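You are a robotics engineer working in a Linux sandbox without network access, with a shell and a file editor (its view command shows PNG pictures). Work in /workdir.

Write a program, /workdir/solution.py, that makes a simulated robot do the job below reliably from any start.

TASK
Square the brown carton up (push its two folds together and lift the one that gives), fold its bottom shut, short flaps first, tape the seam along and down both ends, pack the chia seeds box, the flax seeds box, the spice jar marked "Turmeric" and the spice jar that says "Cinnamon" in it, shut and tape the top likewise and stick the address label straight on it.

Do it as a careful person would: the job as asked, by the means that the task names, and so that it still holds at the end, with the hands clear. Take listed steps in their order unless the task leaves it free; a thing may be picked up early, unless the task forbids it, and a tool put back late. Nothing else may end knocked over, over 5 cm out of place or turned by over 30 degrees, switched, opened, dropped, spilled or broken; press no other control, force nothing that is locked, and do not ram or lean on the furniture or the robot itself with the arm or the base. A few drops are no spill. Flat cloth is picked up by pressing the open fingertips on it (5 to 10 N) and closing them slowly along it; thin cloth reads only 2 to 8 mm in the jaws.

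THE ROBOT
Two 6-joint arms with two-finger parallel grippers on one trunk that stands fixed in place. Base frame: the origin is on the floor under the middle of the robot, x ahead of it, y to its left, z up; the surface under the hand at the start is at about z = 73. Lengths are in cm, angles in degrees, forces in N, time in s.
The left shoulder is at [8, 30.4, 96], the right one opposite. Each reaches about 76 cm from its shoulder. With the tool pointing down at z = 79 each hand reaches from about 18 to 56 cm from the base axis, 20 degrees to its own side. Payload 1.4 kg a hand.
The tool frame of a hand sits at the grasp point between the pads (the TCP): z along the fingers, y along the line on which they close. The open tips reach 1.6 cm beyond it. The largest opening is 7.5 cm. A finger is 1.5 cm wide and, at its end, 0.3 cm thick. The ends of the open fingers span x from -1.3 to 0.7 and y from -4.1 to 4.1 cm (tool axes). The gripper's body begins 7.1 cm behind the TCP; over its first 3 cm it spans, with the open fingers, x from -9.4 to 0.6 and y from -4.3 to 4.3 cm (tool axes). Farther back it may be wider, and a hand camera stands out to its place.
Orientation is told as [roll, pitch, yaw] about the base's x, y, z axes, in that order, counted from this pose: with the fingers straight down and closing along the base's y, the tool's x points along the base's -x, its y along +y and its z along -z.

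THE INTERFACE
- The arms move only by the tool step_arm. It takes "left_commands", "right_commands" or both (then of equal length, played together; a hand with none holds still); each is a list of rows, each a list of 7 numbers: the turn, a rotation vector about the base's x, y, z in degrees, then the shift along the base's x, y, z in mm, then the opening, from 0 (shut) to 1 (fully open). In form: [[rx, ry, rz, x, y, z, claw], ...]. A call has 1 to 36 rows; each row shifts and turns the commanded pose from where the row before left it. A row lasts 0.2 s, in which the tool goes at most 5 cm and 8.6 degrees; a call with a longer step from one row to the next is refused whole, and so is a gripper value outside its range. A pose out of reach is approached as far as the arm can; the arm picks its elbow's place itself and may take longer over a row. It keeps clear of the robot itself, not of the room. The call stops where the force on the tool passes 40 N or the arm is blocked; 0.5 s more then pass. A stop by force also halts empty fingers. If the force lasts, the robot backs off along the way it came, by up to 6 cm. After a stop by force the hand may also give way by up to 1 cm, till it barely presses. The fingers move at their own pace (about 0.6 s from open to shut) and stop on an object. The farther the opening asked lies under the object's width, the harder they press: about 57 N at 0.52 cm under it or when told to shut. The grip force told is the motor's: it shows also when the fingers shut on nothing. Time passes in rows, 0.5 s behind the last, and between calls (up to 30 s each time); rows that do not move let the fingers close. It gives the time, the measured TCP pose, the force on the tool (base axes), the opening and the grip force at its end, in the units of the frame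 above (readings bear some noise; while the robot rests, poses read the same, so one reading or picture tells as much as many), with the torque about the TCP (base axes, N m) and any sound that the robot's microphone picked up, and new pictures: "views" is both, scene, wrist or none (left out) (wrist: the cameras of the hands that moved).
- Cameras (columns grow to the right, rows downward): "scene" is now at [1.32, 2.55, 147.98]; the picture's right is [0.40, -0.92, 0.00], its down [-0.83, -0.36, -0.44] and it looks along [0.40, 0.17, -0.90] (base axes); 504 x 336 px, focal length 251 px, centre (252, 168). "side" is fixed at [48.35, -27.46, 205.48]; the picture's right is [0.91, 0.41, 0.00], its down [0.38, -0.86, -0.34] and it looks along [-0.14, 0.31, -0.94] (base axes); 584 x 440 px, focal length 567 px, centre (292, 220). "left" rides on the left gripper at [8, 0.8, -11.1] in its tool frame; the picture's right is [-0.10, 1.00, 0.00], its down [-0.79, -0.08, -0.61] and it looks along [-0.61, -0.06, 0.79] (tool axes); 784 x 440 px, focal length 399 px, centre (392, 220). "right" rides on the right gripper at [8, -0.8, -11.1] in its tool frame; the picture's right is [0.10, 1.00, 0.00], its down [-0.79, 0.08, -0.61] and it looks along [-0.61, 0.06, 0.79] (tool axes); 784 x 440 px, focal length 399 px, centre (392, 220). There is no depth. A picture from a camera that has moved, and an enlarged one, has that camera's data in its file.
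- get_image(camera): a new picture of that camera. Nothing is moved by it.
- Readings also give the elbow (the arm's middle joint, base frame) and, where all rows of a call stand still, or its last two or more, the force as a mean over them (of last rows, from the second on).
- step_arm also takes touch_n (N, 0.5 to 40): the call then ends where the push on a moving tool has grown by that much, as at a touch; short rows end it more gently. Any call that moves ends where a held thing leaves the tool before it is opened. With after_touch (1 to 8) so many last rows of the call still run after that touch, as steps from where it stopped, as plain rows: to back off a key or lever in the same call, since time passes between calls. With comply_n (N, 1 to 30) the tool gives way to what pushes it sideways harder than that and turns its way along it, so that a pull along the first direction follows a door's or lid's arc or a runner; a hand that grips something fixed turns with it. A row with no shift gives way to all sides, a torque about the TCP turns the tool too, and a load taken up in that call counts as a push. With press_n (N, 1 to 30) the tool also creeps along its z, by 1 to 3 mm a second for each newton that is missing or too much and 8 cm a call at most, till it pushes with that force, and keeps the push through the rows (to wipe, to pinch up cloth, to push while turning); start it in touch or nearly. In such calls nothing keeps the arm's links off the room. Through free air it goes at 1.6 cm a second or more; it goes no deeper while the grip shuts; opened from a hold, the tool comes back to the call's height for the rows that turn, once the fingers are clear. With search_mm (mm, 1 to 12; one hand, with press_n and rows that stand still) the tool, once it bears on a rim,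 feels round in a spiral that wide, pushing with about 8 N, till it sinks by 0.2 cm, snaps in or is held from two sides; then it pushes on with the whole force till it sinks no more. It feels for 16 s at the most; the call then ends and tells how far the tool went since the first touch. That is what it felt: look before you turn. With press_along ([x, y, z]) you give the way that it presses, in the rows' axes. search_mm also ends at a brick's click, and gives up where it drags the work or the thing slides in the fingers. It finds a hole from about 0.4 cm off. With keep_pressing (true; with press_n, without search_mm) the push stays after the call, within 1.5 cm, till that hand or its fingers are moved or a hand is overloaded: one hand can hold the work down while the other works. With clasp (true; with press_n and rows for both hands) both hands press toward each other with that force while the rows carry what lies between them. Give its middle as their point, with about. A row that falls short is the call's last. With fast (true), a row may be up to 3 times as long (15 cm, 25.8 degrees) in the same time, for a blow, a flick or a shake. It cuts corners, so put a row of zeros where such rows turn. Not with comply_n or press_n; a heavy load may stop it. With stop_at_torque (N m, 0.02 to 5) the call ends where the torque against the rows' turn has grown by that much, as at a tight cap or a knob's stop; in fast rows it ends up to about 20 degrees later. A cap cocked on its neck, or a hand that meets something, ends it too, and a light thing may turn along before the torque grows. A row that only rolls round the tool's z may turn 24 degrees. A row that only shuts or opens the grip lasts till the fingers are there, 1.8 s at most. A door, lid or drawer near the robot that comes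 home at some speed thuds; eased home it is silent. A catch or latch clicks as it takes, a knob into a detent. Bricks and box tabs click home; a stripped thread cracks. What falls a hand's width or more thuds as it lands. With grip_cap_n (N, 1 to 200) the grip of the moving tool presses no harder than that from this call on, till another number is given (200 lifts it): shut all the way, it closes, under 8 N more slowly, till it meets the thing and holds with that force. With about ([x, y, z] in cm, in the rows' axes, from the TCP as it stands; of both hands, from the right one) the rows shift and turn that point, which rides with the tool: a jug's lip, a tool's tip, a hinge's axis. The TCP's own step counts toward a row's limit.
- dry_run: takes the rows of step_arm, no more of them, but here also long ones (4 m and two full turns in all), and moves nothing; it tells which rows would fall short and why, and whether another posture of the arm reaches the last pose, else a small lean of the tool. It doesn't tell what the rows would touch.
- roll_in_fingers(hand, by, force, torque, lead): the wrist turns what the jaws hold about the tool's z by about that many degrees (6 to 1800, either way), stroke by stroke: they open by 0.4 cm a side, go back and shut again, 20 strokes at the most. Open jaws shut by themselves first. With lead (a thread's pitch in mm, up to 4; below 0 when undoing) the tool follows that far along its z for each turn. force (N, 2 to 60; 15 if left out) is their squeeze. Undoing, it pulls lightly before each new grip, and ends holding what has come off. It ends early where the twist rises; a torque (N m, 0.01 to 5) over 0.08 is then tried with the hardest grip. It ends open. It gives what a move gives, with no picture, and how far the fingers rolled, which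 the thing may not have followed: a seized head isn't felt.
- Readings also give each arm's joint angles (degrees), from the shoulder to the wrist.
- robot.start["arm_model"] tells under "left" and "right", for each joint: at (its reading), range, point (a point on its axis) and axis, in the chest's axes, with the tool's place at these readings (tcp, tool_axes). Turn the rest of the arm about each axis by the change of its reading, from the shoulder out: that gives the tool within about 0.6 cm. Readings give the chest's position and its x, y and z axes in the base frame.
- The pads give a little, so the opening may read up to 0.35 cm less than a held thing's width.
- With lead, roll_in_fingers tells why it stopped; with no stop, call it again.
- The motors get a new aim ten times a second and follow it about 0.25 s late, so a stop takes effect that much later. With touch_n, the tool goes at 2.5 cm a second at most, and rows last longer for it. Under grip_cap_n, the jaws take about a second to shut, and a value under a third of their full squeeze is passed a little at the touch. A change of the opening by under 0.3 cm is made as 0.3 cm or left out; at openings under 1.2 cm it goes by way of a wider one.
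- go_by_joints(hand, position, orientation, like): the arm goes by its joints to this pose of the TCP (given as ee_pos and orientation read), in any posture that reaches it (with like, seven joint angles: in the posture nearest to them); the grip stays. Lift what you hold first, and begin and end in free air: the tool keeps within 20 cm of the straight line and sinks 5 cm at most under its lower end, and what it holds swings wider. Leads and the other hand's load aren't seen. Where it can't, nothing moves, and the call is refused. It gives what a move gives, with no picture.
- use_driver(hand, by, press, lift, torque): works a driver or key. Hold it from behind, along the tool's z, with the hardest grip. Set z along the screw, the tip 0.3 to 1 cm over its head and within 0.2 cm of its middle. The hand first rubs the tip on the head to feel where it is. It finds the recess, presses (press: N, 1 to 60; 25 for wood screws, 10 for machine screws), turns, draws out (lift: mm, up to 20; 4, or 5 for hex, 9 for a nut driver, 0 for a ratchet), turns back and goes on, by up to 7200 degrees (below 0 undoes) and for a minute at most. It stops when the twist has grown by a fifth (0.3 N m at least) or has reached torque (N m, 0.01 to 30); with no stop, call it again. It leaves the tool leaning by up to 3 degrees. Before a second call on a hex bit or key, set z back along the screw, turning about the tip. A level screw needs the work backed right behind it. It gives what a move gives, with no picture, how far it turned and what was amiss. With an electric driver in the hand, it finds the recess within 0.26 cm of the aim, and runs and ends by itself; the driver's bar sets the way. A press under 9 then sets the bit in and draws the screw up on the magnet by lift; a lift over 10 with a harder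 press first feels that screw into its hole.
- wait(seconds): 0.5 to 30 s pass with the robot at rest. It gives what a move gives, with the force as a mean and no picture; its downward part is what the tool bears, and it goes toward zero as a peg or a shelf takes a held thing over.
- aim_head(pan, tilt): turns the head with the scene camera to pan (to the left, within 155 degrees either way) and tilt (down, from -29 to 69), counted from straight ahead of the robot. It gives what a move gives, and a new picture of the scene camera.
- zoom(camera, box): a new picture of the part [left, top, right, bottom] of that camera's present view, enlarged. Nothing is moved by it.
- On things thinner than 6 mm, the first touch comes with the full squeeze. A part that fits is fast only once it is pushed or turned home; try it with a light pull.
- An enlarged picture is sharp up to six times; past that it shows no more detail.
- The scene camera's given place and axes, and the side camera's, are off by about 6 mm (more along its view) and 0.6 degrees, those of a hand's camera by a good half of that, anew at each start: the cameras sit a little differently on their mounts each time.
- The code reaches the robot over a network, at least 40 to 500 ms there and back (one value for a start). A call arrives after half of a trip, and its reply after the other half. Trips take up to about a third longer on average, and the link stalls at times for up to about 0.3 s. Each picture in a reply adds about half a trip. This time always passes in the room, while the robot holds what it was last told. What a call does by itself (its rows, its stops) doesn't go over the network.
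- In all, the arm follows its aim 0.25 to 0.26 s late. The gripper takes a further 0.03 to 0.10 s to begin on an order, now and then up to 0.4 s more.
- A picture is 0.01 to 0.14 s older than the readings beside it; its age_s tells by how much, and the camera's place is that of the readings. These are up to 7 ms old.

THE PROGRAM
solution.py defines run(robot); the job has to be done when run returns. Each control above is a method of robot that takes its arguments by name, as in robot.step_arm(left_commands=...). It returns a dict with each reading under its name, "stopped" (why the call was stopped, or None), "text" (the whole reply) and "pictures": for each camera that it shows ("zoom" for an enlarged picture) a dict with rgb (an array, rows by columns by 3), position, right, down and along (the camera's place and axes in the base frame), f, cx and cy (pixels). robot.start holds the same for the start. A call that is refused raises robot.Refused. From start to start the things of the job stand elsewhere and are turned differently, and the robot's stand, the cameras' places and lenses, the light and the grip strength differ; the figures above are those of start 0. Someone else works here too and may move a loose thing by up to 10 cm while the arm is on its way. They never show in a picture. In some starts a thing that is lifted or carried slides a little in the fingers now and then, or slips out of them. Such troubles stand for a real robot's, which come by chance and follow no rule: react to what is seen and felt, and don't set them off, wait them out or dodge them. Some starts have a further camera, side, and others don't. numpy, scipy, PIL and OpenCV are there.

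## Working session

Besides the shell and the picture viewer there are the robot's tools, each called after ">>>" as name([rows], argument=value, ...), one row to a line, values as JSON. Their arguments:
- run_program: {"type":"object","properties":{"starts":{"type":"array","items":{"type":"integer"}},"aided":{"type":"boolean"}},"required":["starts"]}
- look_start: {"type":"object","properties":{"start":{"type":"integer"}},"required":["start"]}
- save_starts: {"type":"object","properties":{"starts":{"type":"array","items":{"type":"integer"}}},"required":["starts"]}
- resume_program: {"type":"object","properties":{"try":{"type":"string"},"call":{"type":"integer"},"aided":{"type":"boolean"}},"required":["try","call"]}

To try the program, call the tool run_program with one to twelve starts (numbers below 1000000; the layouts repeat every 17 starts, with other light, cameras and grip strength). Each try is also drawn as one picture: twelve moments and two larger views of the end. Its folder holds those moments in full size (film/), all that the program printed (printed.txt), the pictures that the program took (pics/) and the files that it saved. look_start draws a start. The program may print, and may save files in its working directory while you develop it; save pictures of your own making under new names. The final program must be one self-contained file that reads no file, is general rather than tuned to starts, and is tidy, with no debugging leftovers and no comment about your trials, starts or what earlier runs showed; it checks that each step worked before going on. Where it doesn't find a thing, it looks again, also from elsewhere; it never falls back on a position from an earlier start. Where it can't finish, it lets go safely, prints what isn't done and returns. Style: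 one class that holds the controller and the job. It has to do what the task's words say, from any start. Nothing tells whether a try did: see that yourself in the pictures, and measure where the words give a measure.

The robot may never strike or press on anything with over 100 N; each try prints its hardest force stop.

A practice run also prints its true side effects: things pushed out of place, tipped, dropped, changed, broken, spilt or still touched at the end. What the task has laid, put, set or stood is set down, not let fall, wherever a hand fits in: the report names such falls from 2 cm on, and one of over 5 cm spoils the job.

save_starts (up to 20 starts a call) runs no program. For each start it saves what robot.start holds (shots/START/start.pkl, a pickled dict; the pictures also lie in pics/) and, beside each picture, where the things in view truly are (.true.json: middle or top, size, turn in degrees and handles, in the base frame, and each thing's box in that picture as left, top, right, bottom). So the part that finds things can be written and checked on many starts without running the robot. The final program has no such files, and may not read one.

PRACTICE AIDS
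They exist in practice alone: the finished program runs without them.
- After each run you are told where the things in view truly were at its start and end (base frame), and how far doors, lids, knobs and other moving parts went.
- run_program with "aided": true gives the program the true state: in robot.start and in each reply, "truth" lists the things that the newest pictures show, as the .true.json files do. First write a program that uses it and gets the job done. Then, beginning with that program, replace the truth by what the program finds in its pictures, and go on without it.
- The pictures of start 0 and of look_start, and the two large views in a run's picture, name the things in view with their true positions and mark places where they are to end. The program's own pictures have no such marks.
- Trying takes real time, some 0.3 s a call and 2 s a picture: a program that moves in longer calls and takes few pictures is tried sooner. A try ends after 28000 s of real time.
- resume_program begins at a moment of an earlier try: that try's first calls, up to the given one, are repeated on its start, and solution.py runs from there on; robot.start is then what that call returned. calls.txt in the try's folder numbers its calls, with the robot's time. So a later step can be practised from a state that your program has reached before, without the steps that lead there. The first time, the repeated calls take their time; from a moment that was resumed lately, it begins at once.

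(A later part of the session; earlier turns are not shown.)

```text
truly, at the end (base frame, cm): brown carton middle [43.2, -23.9, 84.0], turned -40.0 degrees; chia seeds box middle [50.8, 9.1, 77.2], turned 46.0 degrees; brown carton inside top [47.4, -18.9, 88.4], turned -40.0 degrees; flax seeds box middle [58.8, 16.3, 77.2], turned 37.0 degrees; spice jar middle [56.6, 2.9, 77.0], turned 52.0 degrees; spice jar middle [64.4, 9.9, 77.0], turned 34.0 degrees; address label middle [47.9, 20.1, 81.0], turned 42.0 degrees; red tape gun middle [51.1, -57.2, 76.4], turned 26.0 degrees; parcel fittings tray middle [53.3, -56.9, 73.4], turned -88.0 degrees; brown carton front bottom flap middle [45.2, -21.4, 88.9], turned to 90.3 degrees (shut 90.0, open 0.0); brown carton front top flap middle [42.5, -24.7, 76.1], turned to -23.0 degrees (shut 90.0, open 0.0)
truly, parts that move: brown carton left bottom flap turns from 90 (shut) to 0 (open) degrees: 0 at the start, -0.2 to 108.9 on the way, 90 at the end; brown carton front bottom flap turns from 90 (shut) to 0 (open) degrees: 0 at the start, -2.8 to 90.4 on the way, 90.3 at the end; brown carton back bottom flap turns from 90 (shut) to 0 (open) degrees: 0 at the start, -13.1 to 90.4 on the way, 90.3 at the end; brown carton left wall turns from 90 (shut) to 0 (open) degrees: 2 at the start, 2 to 135 on the way, 89.5 at the end; brown carton back wall turns from 90 (shut) to 0 (open) degrees: 178 at the start, 45 to 178 on the way, 90.5 at the end; brown carton left top flap turns from 90 (shut) to 0 (open) degrees: 0 at the start, -3.3 to 1.3 on the way, 0.4 at the end; brown carton front top flap turns from 90 (shut) to 0 (open) degrees: 0 at the start, -48.4 to 1.2 on the way, -23 at the end; brown carton back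 top flap turns from 90 (shut) to 0 (open) degrees: 0 at the start, -1.9 to 1.7 on the way, 1.5 at the end
   TROUBLE the roller got stuck
   TROUBLE an arm was stopped: out of reach
Gave up: an arm was stopped: out of reach. Not done: tape the bottom, tip the carton over,

start 152: the program ran to its end; ended at 1514 s after 573 calls; force stops 0; side effects: none; picture: runs/087_start152/film.png
truly, at the start (base frame, cm): chia seeds box middle [38.1, 24.2, 77.2], turned -19.0 degrees; brown carton inside top [41.5, -10.6, 79.8], turned -88.0 degrees; flax seeds box middle [47.9, 20.0, 77.2], turned -28.0 degrees; spice jar middle [34.9, 16.3, 77.0], turned -13.0 degrees; spice jar middle [44.5, 12.2, 77.0], turned -31.0 degrees; address label middle [46.9, 31.4, 81.0], turned -23.0 degrees; brown carton left bottom flap middle [37.9, -8.2, 73.8], turned to 0.0 degrees (shut 90.0, open 0.0); brown carton front bottom flap middle [37.6, -10.7, 73.2], turned to 0.0 degrees (shut 90.0, open 0.0); brown carton back bottom flap middle [38.0, -23.7, 74.0], turned to 0.0 degrees (shut 90.0, open 0.0); brown carton left wall middle [45.7, -8.0, 73.8], turned to 2.0 degrees (shut 90.0, open 0.0); brown carton back wall middle [46.2, -23.5, 74.0], turned to 178.0 degrees (shut 90.0, open 0.0); lid middle [44.5, 12.2, 79.9], turned -31.0 degrees; lid middle [34.9, 16.3, 79.9], turned -13.0 degrees; brown carton left top flap middle [53.4, -7.7, 73.8], turned to 0.0 degrees (shut 90.0, open 0.0); label feeder middle [48.4, 34.9, 77.2], turned -23.0 degrees; brown carton front top flap middle [53.9, -10.2, 73.2], turned to 0.0 degrees (shut 90.0, open 0.0)
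truly, at the end (base frame, cm): brown carton middle [52.1, -14.5, 78.0], turned -48.0 degrees; chia seeds box middle [51.2, -20.3, 77.4], turned 40.0 degrees; brown carton inside top [47.1, -18.9, 73.8], turned -48.0 degrees; flax seeds box middle [46.9, -15.4, 77.4], turned 42.0 degrees; spice jar middle [46.8, -24.1, 77.2], turned 59.0 degrees; spice jar middle [42.8, -19.0, 77.2], turned 28.0 degrees; address label middle [49.2, -16.7, 83.0], turned -138.0 degrees; red tape gun middle [44.6, -47.0, 76.4], turned -7.0 degrees; parcel fittings tray middle [44.3, -46.9, 73.4], turned -98.0 degrees; label feeder middle [47.4, 30.1, 77.2], turned -28.0 degrees; brown carton back wall middle [42.1, -23.5, 78.0], turned to 90.4 degrees (shut 90.0, open 0.0)
truly, parts that move: brown carton left bottom flap turns from 90 (shut) to 0 (open) degrees: 0 at the start, 0 to 108.8 on the way, 89.6 at the end; brown carton front bottom flap turns from 90 (shut) to 0 (open) degrees: 0 at the start, -1.5 to 90.4 on the way, 90 at the end; brown carton back bottom flap turns from 90 (shut) to 0 (open) degrees: 0 at the start, -13.5 to 90.4 on the way, 90 at the end; brown carton left wall turns from 90 (shut) to 0 (open) degrees: 2 at the start, 2 to 90.4 on the way, 89.6 at the end; brown carton back wall turns from 90 (shut) to 0 (open) degrees: 178 at the start, 45.9 to 178 on the way, 90.4 at the end; brown carton left top flap turns from 90 (shut) to 0 (open) degrees: 0 at the start, 0 to 99.9 on the way, 89.9 at the end; brown carton front top flap turns from 90 (shut) to 0 (open) degrees: 0 at the start, -10.3 to 90.4 on the way, 90.2 at the end; brown carton back top flap turns from 90 (shut) to 0 (open) degrees: 0 at the start, 0 to 90.4 on the way, 90.2 at the end
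The carton is packed, taped and labelled.
```

```bash
cd /workdir; echo == 87; sed -n '/07stan/,$p' runs/087_start87/log.txt | grep -v "confirm\|overlap" | sed 's/; the commanded pose.*//; s/"[a-z]* joints allow[^"]*",//; s/\. / /g; s/  */ /g'| cut -c1-170 | head -52
```

```text
== 87
[477] 07stanupri t=1273 real=1800 cpu=136
 chia seeds box False left 1.00 [-0 -0 -1.] [25 4 73.]
 check [-0.26 -0.11 -1.35] 0.41 104.88
 width 3.52 [-0.1 0.1 -0.08]
 down [ 0.02 -0.01 -0.17]
 chia seeds box 1 left 0.62 [-0.57 -0 -0.82] [ 36.42 -14.48 73.7 ]
 check [ 0.14 0.03 -3.38] 0.53 91.96
 width 3.52 [ 0.01 -0.05 -0.07]
 down [ 0.02 -0.04 -0.03]
 m q=1.18 at [ 34.7 -10.9 78.2] yaw -100.1 skew 91 up [ 6 -2 1 -1.] [515] C=[41.7, -11.6, 78.0] yaw -100.0 tilt 90 rightW=90
 packed [3.7 2.26] -5.04 0.45
[516] 08packchiaseedbox t=1355 real=1886 cpu=140
 flax seeds box True left 0.70 [-0.5 -0 -0.87] [37.59 -8.22 73.7 ]
 check [-0.12 -0.08 -0.49] 0.43 98.96
 width 3.52 [0.03 0.11 0.11]
 down [ 0.08 -0.06 0.06]
 m q=1.11 at [ 34.7 -10.9 78.2] yaw -99.9 skew 91 up [ 6 -2 1 -1.] [537] C=[41.7, -11.6, 78.0] yaw -100.0 tilt 90 rightW=90
 packed [-3.06 2.33] -0.58 0.60
[538] 09packflaxseedbox t=1398 real=1934 cpu=143
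 turmeric jar True right 0.32 [-0.09 -0 -1 ] [ 30.86 -13.34 73.7 ]
 check [0.28 0.03 0.01] 0.44 206.36
 width 3.84 [ 0.04 -0.21 -0.12]
 down [ 0.21 0.14 -0.03]
 m q=1.10 at [ 34.7 -10.9 78.2] yaw -100.0 skew 91 up [ 6 -2 1 -1.] [560] C=[41.7, -11.6, 78.0] yaw -100.0 tilt 90 rightW=90
[560] 10packturmjar t=1446 real=1989 cpu=146
 cinnamon jar True left 0.32 [-0.09 -0 -1 ] [31.94 -7.12 73.7 ]
 check [-0.08 -0.02 0.04] 0.41 250.99
 width 3.84 [-0.25 0.04 -0.17]
 down [ 0.07 -0.35 -0.15]
 m q=1.10 at [ 34.1 -11.7 78.2] yaw -101.2 skew 91 up [ 6 -2 -0 -3.] [581] C=[41.1, -12.6, 78.0] yaw -101.0 tilt 90 rightW=90
[581] 11packcinnjar t=1487 real=2037 cpu=148
[588] STOP [ "right joints allow a turn about the tool's z of: [190.0, -50.0]", 'stops so far: 1, the hardest at 41 N', 'stopped in row 20 (right hand): the force on the 
 left now [41.6, 35.7, 0.0, 77.7, 56.6, 67.2, -49.8] F [2.5, -0.8, 1.6]
 right now [5.0, 6.3, 0.0, 126.9, 43.0, 56.9, -63.5] F [1.9, -1.9, -0.2]
[590] in ['shut_short_flaps', 'fold_short_flaps', 'follow', 'send', 'send']
 TROUBLE an arm was stopped: stopped in row 20 (right hand): the force on the tool passed its limit at 41 N (the readings are from after the stop)
 SEARCH q=1.11 at [ 34 -11.7 78.2] yaw -101.7 skew 90 up [ 6 -1 2 -1.] [606] C=[41.0, -12.7, 78.0] yaw -102.0 tilt 90 rightW=90
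[611] STOP [ "right joints allow a turn about the tool's z of: [0.0, -240.0]", 'stops so far: 2, the hardest at 43 N', 'stopped in row 24 (right hand): the force on the t
 left now [41.0, 34.7, 0.0, 79.2, 55.6, 67.2, -50.1] F [0.4, 0.3, 0.4]
 right now [1.5, 10.3, 0.0, 131.9, 42.5, 76.2, 107.7] F [-0.7, -1.2, 1.2]
[613] in ['shut_short_flaps', 'fold_short_flaps', 'follow', 'send', 'send']
 TROUBLE an arm was stopped: stopped in row 24 (right hand): the force on the tool passed its limit at 43 N (the readings are from after the stop)
 SEARCH q=1.12 at [ 33.9 -11.3 78.2] yaw -101.5 skew 90 up [ 7 -0 1 -1.] [629] C=[41.0, -12.3, 78.0] yaw -102.0 tilt 90 rightW=90
[634] STOP [ "right joints allow a turn about the tool's z of: [0.0, -240.0]", 'stops so far: 3, the hardest at 44 N', 'stopped in row 24 (right hand): the force on the t
 left now [40.8, 34.3, 0.0, 79.8, 55.3, 67.1, -50.5] F [-0.4, 0.9, 1.1]
 right now [2.2, 10.5, 0.0, 131.7, 42.7, 75.8, 107.9] F [-0.1, -0.7, 1.8]
[636] in ['shut_short_flaps', 'fold_short_flaps', 'follow', 'send', 'send']
 TROUBLE an arm was stopped: stopped in row 24 (right hand): the force on the tool passed its limit at 44 N (the readings are from after the stop)
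 SEARCH q=1.12 at [ 33.9 -11 78.2] yaw -102.3 skew 90 up [ 7 -1 -2 2.] [652] C=[41.1, -12.1, 78.0] yaw -102.0 tilt 90 rightW=90
[657] STOP [ "right joints allow a turn about the tool's z of: [190.0, -60.0]", 'stops so far: 4, the hardest at 44 N', 'stopped in row 19 (right hand): the force on the 
 left now [40.4, 34.6, 0.0, 79.3, 56.6, 66.4, -52.6] F [1.4, 0.0, 0.5]
 right now [6.2, 3.9, 0.0, 129.0, 40.2, 57.3, -58.8] F [0.0, -1.1, 0.5]
```

```bash
cd /workdir && echo == 98; sed -n '/07stan/,$p' runs/087_start98/log.txt | grep -v "confirm\|overlap" | sed 's/; the commanded pose.*//; s/"[a-z]* joints allow[^"]*",//; s/\. / /g; s/  */ /g'| cut -c1-170 | head -36; echo == 151;  sed -n '/03fold/,$p' runs/087_start151/log.txt | grep -v "confirm\|overlap" | sed 's/; the commanded pose.*//; s/"[a-z]* joints allow[^"]*",//; s/\. / /g; s/  */ /g'| cut -c1-190 | head -44
```

```text
== 98
[370] 07stanupri t=1088 real=1630 cpu=82
 chia seeds box True left 0.55 [-0.64 -0 -0.77] [ 40 -14.4 73.7]
 check [-0.26 -0.26 0.84] 0.37 103.18
 width 3.60 [ 0.04 -0.06 0.31]
 down [ 1.01 -0.47 1.63]
 m q=1.23 at [ 38.2 -10.8 78.2] yaw -99.1 skew 90 up [ 0 -1 -1 -2.] [392] C=[45.1, -11.6, 78.0] yaw -99.0 tilt 90 rightW=90
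 packed [3.59 1.59] -2.52 0.48
 m q=1.23 at [ 38.8 -11 78.2] yaw -98.5 skew 90 up [ 2 -1 -2 -2.] [408] C=[45.8, -11.7, 78.0] yaw -98.0 tilt 90 rightW=90
 packed [3.58 1.72] -0.34 0.47
 m q=1.22 at [ 39.3 -11.2 78.2] yaw -98.2 skew 90 up [ 2 -1 -2 -2.] [424] C=[46.3, -11.9, 78.0] yaw -98.0 tilt 90 rightW=90
 packed [3.71 1.88] 0.81 0.47
[425] 08packchiaseedbox t=1222 real=1755 cpu=89
 flax seeds box True left 0.76 [-0.5 -0 -0.87] [42.08 -8.48 73.7 ]
 check [-0.51 -0.5 -0.52] 0.36 111.94
 width 3.55 [ 0.11 -0.02 0.3 ]
 down [ 0.22 -0.18 0.82]
 m q=1.18 at [ 39.3 -11.2 78.2] yaw -98.2 skew 90 up [ 2 -2 -2 -3.] [446] C=[46.3, -11.9, 78.0] yaw -98.0 tilt 90 rightW=90
 packed [-2.83 2.21] -0.19 0.58
[447] 09packflaxseedbox t=1273 real=1810 cpu=91
 turmeric jar False left 1.00 [-0.26 -0 -0.97] [31 5 73.]
 check [ 0.01 -0.65 0 ] 0.34 239.41
 width 3.80 [ 0.05 -0.12 0.06]
 down [-0.06 0.07 0.02]
 turmeric jar 1 right 0.37 [-0.17 -0 -0.98] [ 35.33 -13.92 73.7 ]
 check [-0.28 0.01 0.03] 0.43 237.71
 width 3.83 [ 0.01 -0.04 -0.03]
[477] in ['pack', 'carry_goods', 'steer']
 TROUBLE something is in the way of the right hand
 TROUBLE did not find the turmeric jar
 TROUBLE did not find the turmeric jar
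 TROUBLE did not find the turmeric jar
 TROUBLE did not find the turmeric jar
Gave up: did not find the turmeric jar Not done: pack the turmeric jar, pack the cinnamon jar, fold the short top flaps, fold the long top flaps, tape the top, stick the 
== 151
[176] 03foldshorbottflap t=500 real=768 cpu=52
 m q=1.18 at [ 47.3 -18.4 84.3] yaw -47.4 skew 87 up [-1 61 -4 63.] [190] C=[41.5, -22.8, 84.4] yaw -47.0 tilt 90
 m q=1.14 at [ 48.1 -18.1 84.3] yaw -44.4 skew 88 up [-6 90 43 89.] [210] C=[42.5, -22.8, 84.0] yaw -44.0 tilt 88
 m q=1.19 at [ 48.3 -18.1 84.3] yaw -44.9 skew 89 up [37 87 35 88.] [227] C=[42.8, -22.8, 84.0] yaw -44.0 tilt 88 frontB=42
[227] 04foldlongbottflap t=638 real=994 cpu=60
 gun [ 0.44 -0.15 -0.46 -0.63 1.13 -0.2 ] 0.50
 roll [12.88 0.2 -3.74] 
 roll [10.07 0.12 -3.78] rip
 roll [9.18 0.32 0.61] rip
 roll [11.14 0.16 0.3 ] 
 roll [6.87 0.17 1.03] 
 roll [ 6.53 -0.13 0.97] rip
 roll [ 2.27 -0.16 0.97] rip, rip
 roll [-8.12 -0.53 0.89] rip, rip, rip, rip rip,
 roll [-11.99 0.3 -0.34] 
 roll [-7.54 -1.8 1.04] rip
[272] in ['tape_shut', 'tape_seam', 'roll_tape']
 TROUBLE the roller got stuck
 SEARCH q=1.10 at [ 48.1 -18.2 84.3] yaw -44.0 skew 89 up [90 90 90 90.] [294] C=[42.7, -23.1, 84.0] yaw -44.0 tilt 88 frontB=90 frontT=-23
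 tape [-1.27 -0.48 -0.53 -0.5 ]
 gun [ 0.57 -0.04 -0.28 -0.41 0.93 -0.42] 0.48
 roll [12.78 0.09 -3.62] 
 roll [10.53 0.24 -3.49] rip
 roll [9.4 0.51 0.75] rip
 roll [10.79 0.38 0.27] rip
 roll [7.12 0.26 0.96] 
 roll [6.71 0.07 0.89] 
 roll [ 2.26 -0.21 0.87] rip, rip
 roll [-8.33 -0.34 0.9 ] rip, rip, rip, rip, rip
 roll [-11.98 0.18 -0.51] 
 roll [-7.12 -2.59 0.93] 
[328] in ['tape_shut', 'tape_seam', 'roll_tape']
 TROUBLE the roller got stuck
 SEARCH q=1.11 at [ 48 -18.7 84.3] yaw -42.2 skew 89 up [90 90 90 90.] [350] C=[42.8, -23.7, 84.0] yaw -42.0 tilt 88 frontB=90 frontT=-23
 tape [-1.28 -0.49 -0.54 -0.5 ]
 gun [ 0.51 0.06 -0.03 -0.75 0.89 -0.17] 0.45
 roll [12.69 0.25 -3.65] 
 roll [10.28 0.29 -3.8 ] rip
 roll [3.37 0 1.08] rip
[371] in ['tape_shut', 'tape_seam', 'tape_right_end', 'roll_tape']
 TROUBLE the roller got stuck
 SEARCH q=1.09 at [ 48.1 -19.7 84.3] yaw -40.9 skew 90 up [90 90 90 90.] [392] C=[43.1, -24.7, 84.0] yaw -40.0 tilt 88 frontB=90 frontT=-24
 tape [-1.28 -0.49 -0.53 -0.5 ]
 gun [ 0.37 0.14 0.33 -1.14 1.06 -0.21] 0.44
```

```bash
cd /workdir && ls && wc -l src/*.py && ls runs | tail -15 && cat build
```

```text
S.py
__pycache__
build
dev
exp
last
lg
lib.py
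mk
pics
py
runs
shots
solution.py
src
start0
tools
view
   272 src/a_geometry.py
   228 src/b_models.py
   246 src/b_vision.py
   312 src/c_control.py
    82 src/d_capture.py
    95 src/e_calibrate.py
   238 src/f_survey.py
   202 src/g_open.py
   168 src/h_carry.py
   117 src/i_fold.py
    94 src/j_gun.py
   154 src/j_tape.py
   135 src/k_pack.py
   120 src/l_label.py
   114 src/m_job.py
     4 src/z_run.py
  2581 total
084_start81
085_start81
086_start81
087_start151
087_start152
087_start85
087_start86
087_start87
087_start90
087_start91
087_start94
087_start95
087_start97
087_start98
087_start99
#!/usr/bin/env python3
"""build [dev/x.py [state.pkl]]: concatenates src/ (+ dev wrapper, test file, embedded state) into solution.py"""
import sys,glob,py_compile,base64,os
os.chdir('/workdir')
s=''.join(open(f).read() for f in sorted(glob.glob('src/[a-y]_*.py')))
if len(sys.argv)>1:
    st=base64.b64encode(open(sys.argv[2],'rb').read()).decode() if len(sys.argv)>2 else None
    s+='\n\nSTATE='+repr(st)+'\n'+open('dev/wrap.py').read()+'\n'+open(sys.argv[1]).read()
else: s=''.join(l for l in s.splitlines(True) if not l.lstrip().startswith('self.note('))+open('src/z_run.py').read()
open('solution.py','w').write(s); py_compile.compile('solution.py',doraise=True)
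```

```bash
cd /workdir && cat src/k_pack.py
```

```text
    # ------------------------------------------------------------ packing

    def check_thing(self, name, hand):
        """Looks at a thing with the head and with a hand close to it. Returns the shift from where it was thought to be."""
        known, model = self.things[name], self.model_of(name, self.things[name])
        others = self.obstacles([name, 'table', 'trays', 'robot', 'room'])
        pictures = [dict(picture, solids=others) for picture in (self.hand_picture(hand), self.look(corners(self.solids[name][0])))]
        values, quality = fit_model(pictures, model, known, (.6, .6, 4), (.4, .2, .1, .05))
        seen = sum(edge_points(picture, model, known, .05)[2] for picture in pictures)
        self.note('check', values - known, quality, seen)
        if seen > 12 and quality < .2 * seen / (seen + 10):
            raise Trouble(f'the {name} is no longer where it was')
        return np.r_[(values - known)[:2], 0] * (seen > 12)

    def goods_plan(self, hand, name, lean, offset, lowered, obstacles, cost):
        """How a hand takes one of the goods with a grip and lowers it through one of some rows of poses."""
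        jar = name in JARS
        fingers = -sin(lean) * X - cos(lean) * Z
        grip = tool(fingers, X, offset * X + (GOODS_HEIGHT - 1) * Z + .9 * fingers)
        frames = self.place_of(name) @ turn(Z, np.arange(0, 360, 15 if jar else 180))
        takes = shift(np.outer([7, 4.4, 0], Z)) @ (frames @ grip)[:, None]
        taking = self.rate(hand, takes, self.obstacles([name]), opening=6.2, other=())
        self.load[hand] = goods_load(jar, grip)
        lowering = self.rate(hand, lowered @ grip, obstacles, opening=4.6, other=())
        self.load[hand] = None
        first = np.argmax(taking - abs(self.solve(hand, takes[:, -1])[0][:, 5]) / 500)
        last = np.argmax(lowering - cost)
        return {'rating': min(taking[first], lowering[last]), 'hand': hand, 'grip': grip, 'take': takes[first],
                'lowering': lowering[last], 'lowered': lowered[last], 'cost': abs(lean - 15) / 200 + offset / 10 + cost[last]}

    def packing_plans(self, name):
        """Ways to stand one of the goods in its place in the carton. Over the flaps it may be tilted for more reach."""
        jar = name in JARS
        heading, inset, tilt = grid([-90, -80, -102, -115] if jar else [-90], [0, .25], [0, 15, 28, 40])
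        along, across = PLACES[name]
        places = carton_top(self.carton) @ standing(along - np.sign(along) * inset, across, heading, -HEIGHT)
        lifts, shares = np.array([HEIGHT + FLAP + 1.2, 13, 9, 5, 2.5, 0]), np.array([1, .85, .65, .45, .28, .12])
        obstacles = self.obstacles(['table', name] + [('lower', wall) for wall in range(4)])
        plans = []
        for hand, side in SIDE.items():
            axis = np.cross(unit((places[0, :3, 3] - (6, 30 * side, 0)) * (1, 1, 0)), Z)
            lowered = (shift(np.outer(lifts, Z) + places[:, None, :3, 3]) @ turn(axis, np.outer(tilt, shares), 6.5 * Z)
                       @ pose(places[:, None, :3, :3]))
            plans += [self.goods_plan(hand, name, lean, offset, lowered, obstacles, tilt / 500 + inset / 2)
                      for lean, offset in zip(*grid(np.arange(0, 41, 5), [0] if jar else [1.6, 2]))]
        return plans

    def nearing_plans(self, name, packer):
        """Ways to stand one of the goods on a free spot from which a hand can pack it."""
        x, y = grid(np.arange(self.table_edge + 4, 60, 1.), np.arange(-25, 45, 1.))
        points = np.column_stack([x, y, 0 * x + TABLE + 5])
        tray, half = self.solids['trays'][0]
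        off_rim = abs(box_distance(points, (tray, half + 99 * Z)))
        room = np.min([box_distance(points, solid) for solid in self.obstacles(['table', 'trays', 'robot', name])], 0)
        offsets = points - (6, 30 * SIDE[packer], 0)
        radius, heading = np.hypot(*offsets.T[:2]), np.degrees(np.arctan2(offsets[:, 1], offsets[:, 0]))
        in_carton = np.linalg.norm(points - self.carton['frame'][:3, 3], axis=1) < 15
        cost = np.maximum(radius - 38, 30 - radius) + 9 * (np.maximum(6 - room, 0) + np.maximum(4 - off_rim, 0) + 9 * in_carton)
        index, twist = grid(np.argsort(cost + np.hypot(x - self.things[name][0], y - self.things[name][1]) / 3)[:36:3],
                            np.arange(0, 360, 15) if name in JARS else [0, 180, 15, 195, -15, 165])
        frames = standing(x[index], y[index], heading[index] + twist, self.floor_at(x[index], y[index]))
        obstacles = self.obstacles(['table', 'trays', name])
        return [self.goods_plan(hand, name, lean, 0, shift(np.outer([8, 2.5, 0], Z)) @ frames[:, None], obstacles, cost[index] / 50)
                for hand in SIDE for lean in range(-45, 46, 15)]

    def pack(self, name):
        """Takes one of the goods and stands it in the carton, by way of a handier spot if need be."""
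        for attempt in range(2):
            plans = self.packing_plans(name)
            direct = attempt or max(plan['rating'] for plan in plans) > .15
            if not direct:
                plans = self.nearing_plans(name, max(plans, key=lambda plan: plan['lowering'])['hand'])
            plan = self.best_plan('pack the ' + name, plans)
            self.note(name, direct, plan['hand'], plan['rating'], plan['grip'][:3, 2], plan['lowered'][-1, :3, 3])
            self.carry_goods(name, plan['hand'], plan['grip'], plan['take'], plan['lowered'])
            if direct:
                self.packed[name], self.solids[name] = np.linalg.inv(self.carton['frame']) @ plan['lowered'][-1], []
                self.check_packed(name, plan['hand'])
                self.settle_packet(name, plan)
                return

    def check_packed(self, name, hand):
        """Takes the hand away and measures the carton and, if the head can see it, the thing just put in."""
        self.park(hand)
        self.check_carton(skew=0, flaps=3)
        if name not in JARS:
            place = self.carton['frame'] @ self.packed[name]
            picture = dict(self.look(corners(goods_solid(False, place))), solids=carton_solids(self.carton))
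            guesses = [(*apply(place, offset * X)[:2], yaw_of(place)) for offset in (-.8, 0, .8, 1.6)]
            values, quality = fit_best([picture], lambda v: packet_model(v, place[2, 3]), guesses, (.5, .5, 4), blurs=(.35, .18, .08))
            self.note('packed', apply(np.linalg.inv(self.carton['frame']), np.r_[values[:2], 0])[:2], values[2] - yaw_of(place), quality)
            if quality > .2:
                self.packed[name] = np.linalg.inv(self.carton['frame']) @ standing(*values, place[2, 3])

    def settle_packet(self, name, plan):
        """Slides a packet towards the far wall if it has come down so near that the jar in front of it would not fit."""
        hand, planned = plan['hand'], plan['lowered']
        for _ in range(2):
            short = PLACES[name][1] - self.packed[name][1, 3]
            if short < .4:
                return
            ahead = short * self.carton['frame'][:3, 1]
            moved_by = (self.carton['frame'] @ self.packed[name] - planned[-1])[:3, 3] * (1, 1, 0)
            way = shift(moved_by + .7 * ahead) @ planned @ plan['grip']
            self.travel(hand, way[0], 5.4, hold=1)
            correction = self.steer(hand, way, step=1.2)
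            self.grip(hand, 0, hold=7, grip_cap_n=10)
            pushed = shift(ahead + .1 * Z) @ way[-1] @ correction
            self.move(hand, pushing(pushed, ahead / short), step=.4, hold=3)
            self.move(hand, pushed, opening=self.width(hand) + 1, hold=3)
            self.move(hand, *way[-2::-1][:4], hold=0)
            self.packed[name] = shift(short * Y) @ self.packed[name]
            self.check_packed(name, hand)

    def carry_goods(self, name, hand, grip, take, lowered):
        jar, way = name in JARS, lowered @ grip
        self.park(OTHER[hand])
        self.travel(hand, take[1], 6.2, hold=2)
        take = shift(self.check_thing(name, hand)) @ take
        self.steer(hand, [take[1], take[2]])
        self.grip(hand, 0, hold=7, grip_cap_n=20 if jar else 10)
        self.note('width', self.width(hand), self.fingertip(hand) - apply(take[2], TIP * Z))
        if not 3.1 < self.width(hand) < 4.4:
            raise Trouble('did not get hold of the ' + name)
        self.load[hand], self.solids[name] = dict(goods_load(jar, grip), name=name, taken=take[2]), []
        self.move(hand, take[0], step=1.2, hold=0)
        self.travel(hand, way[0], hold=1)
        correction = self.steer(hand, [*way[:-1], shift(.9 * Z) @ way[-1]], step=1.2)
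        self.move(hand, shift(-.2 * Z) @ way[-1] @ correction, step=.5, hold=2)
        self.note('down', self.fingertip(hand) - apply(way[-1], TIP * Z))
        self.load[hand], self.solids[name] = None, [goods_solid(jar, lowered[-1])]
        self.things[name] = np.r_[lowered[-1, :2, 3], yaw_of(lowered[-1])]
        self.move(hand, way[-1] @ correction, opening=self.width(hand) + 1, hold=3)
        self.move(hand, *way[-2::-1][:4], hold=0)
```

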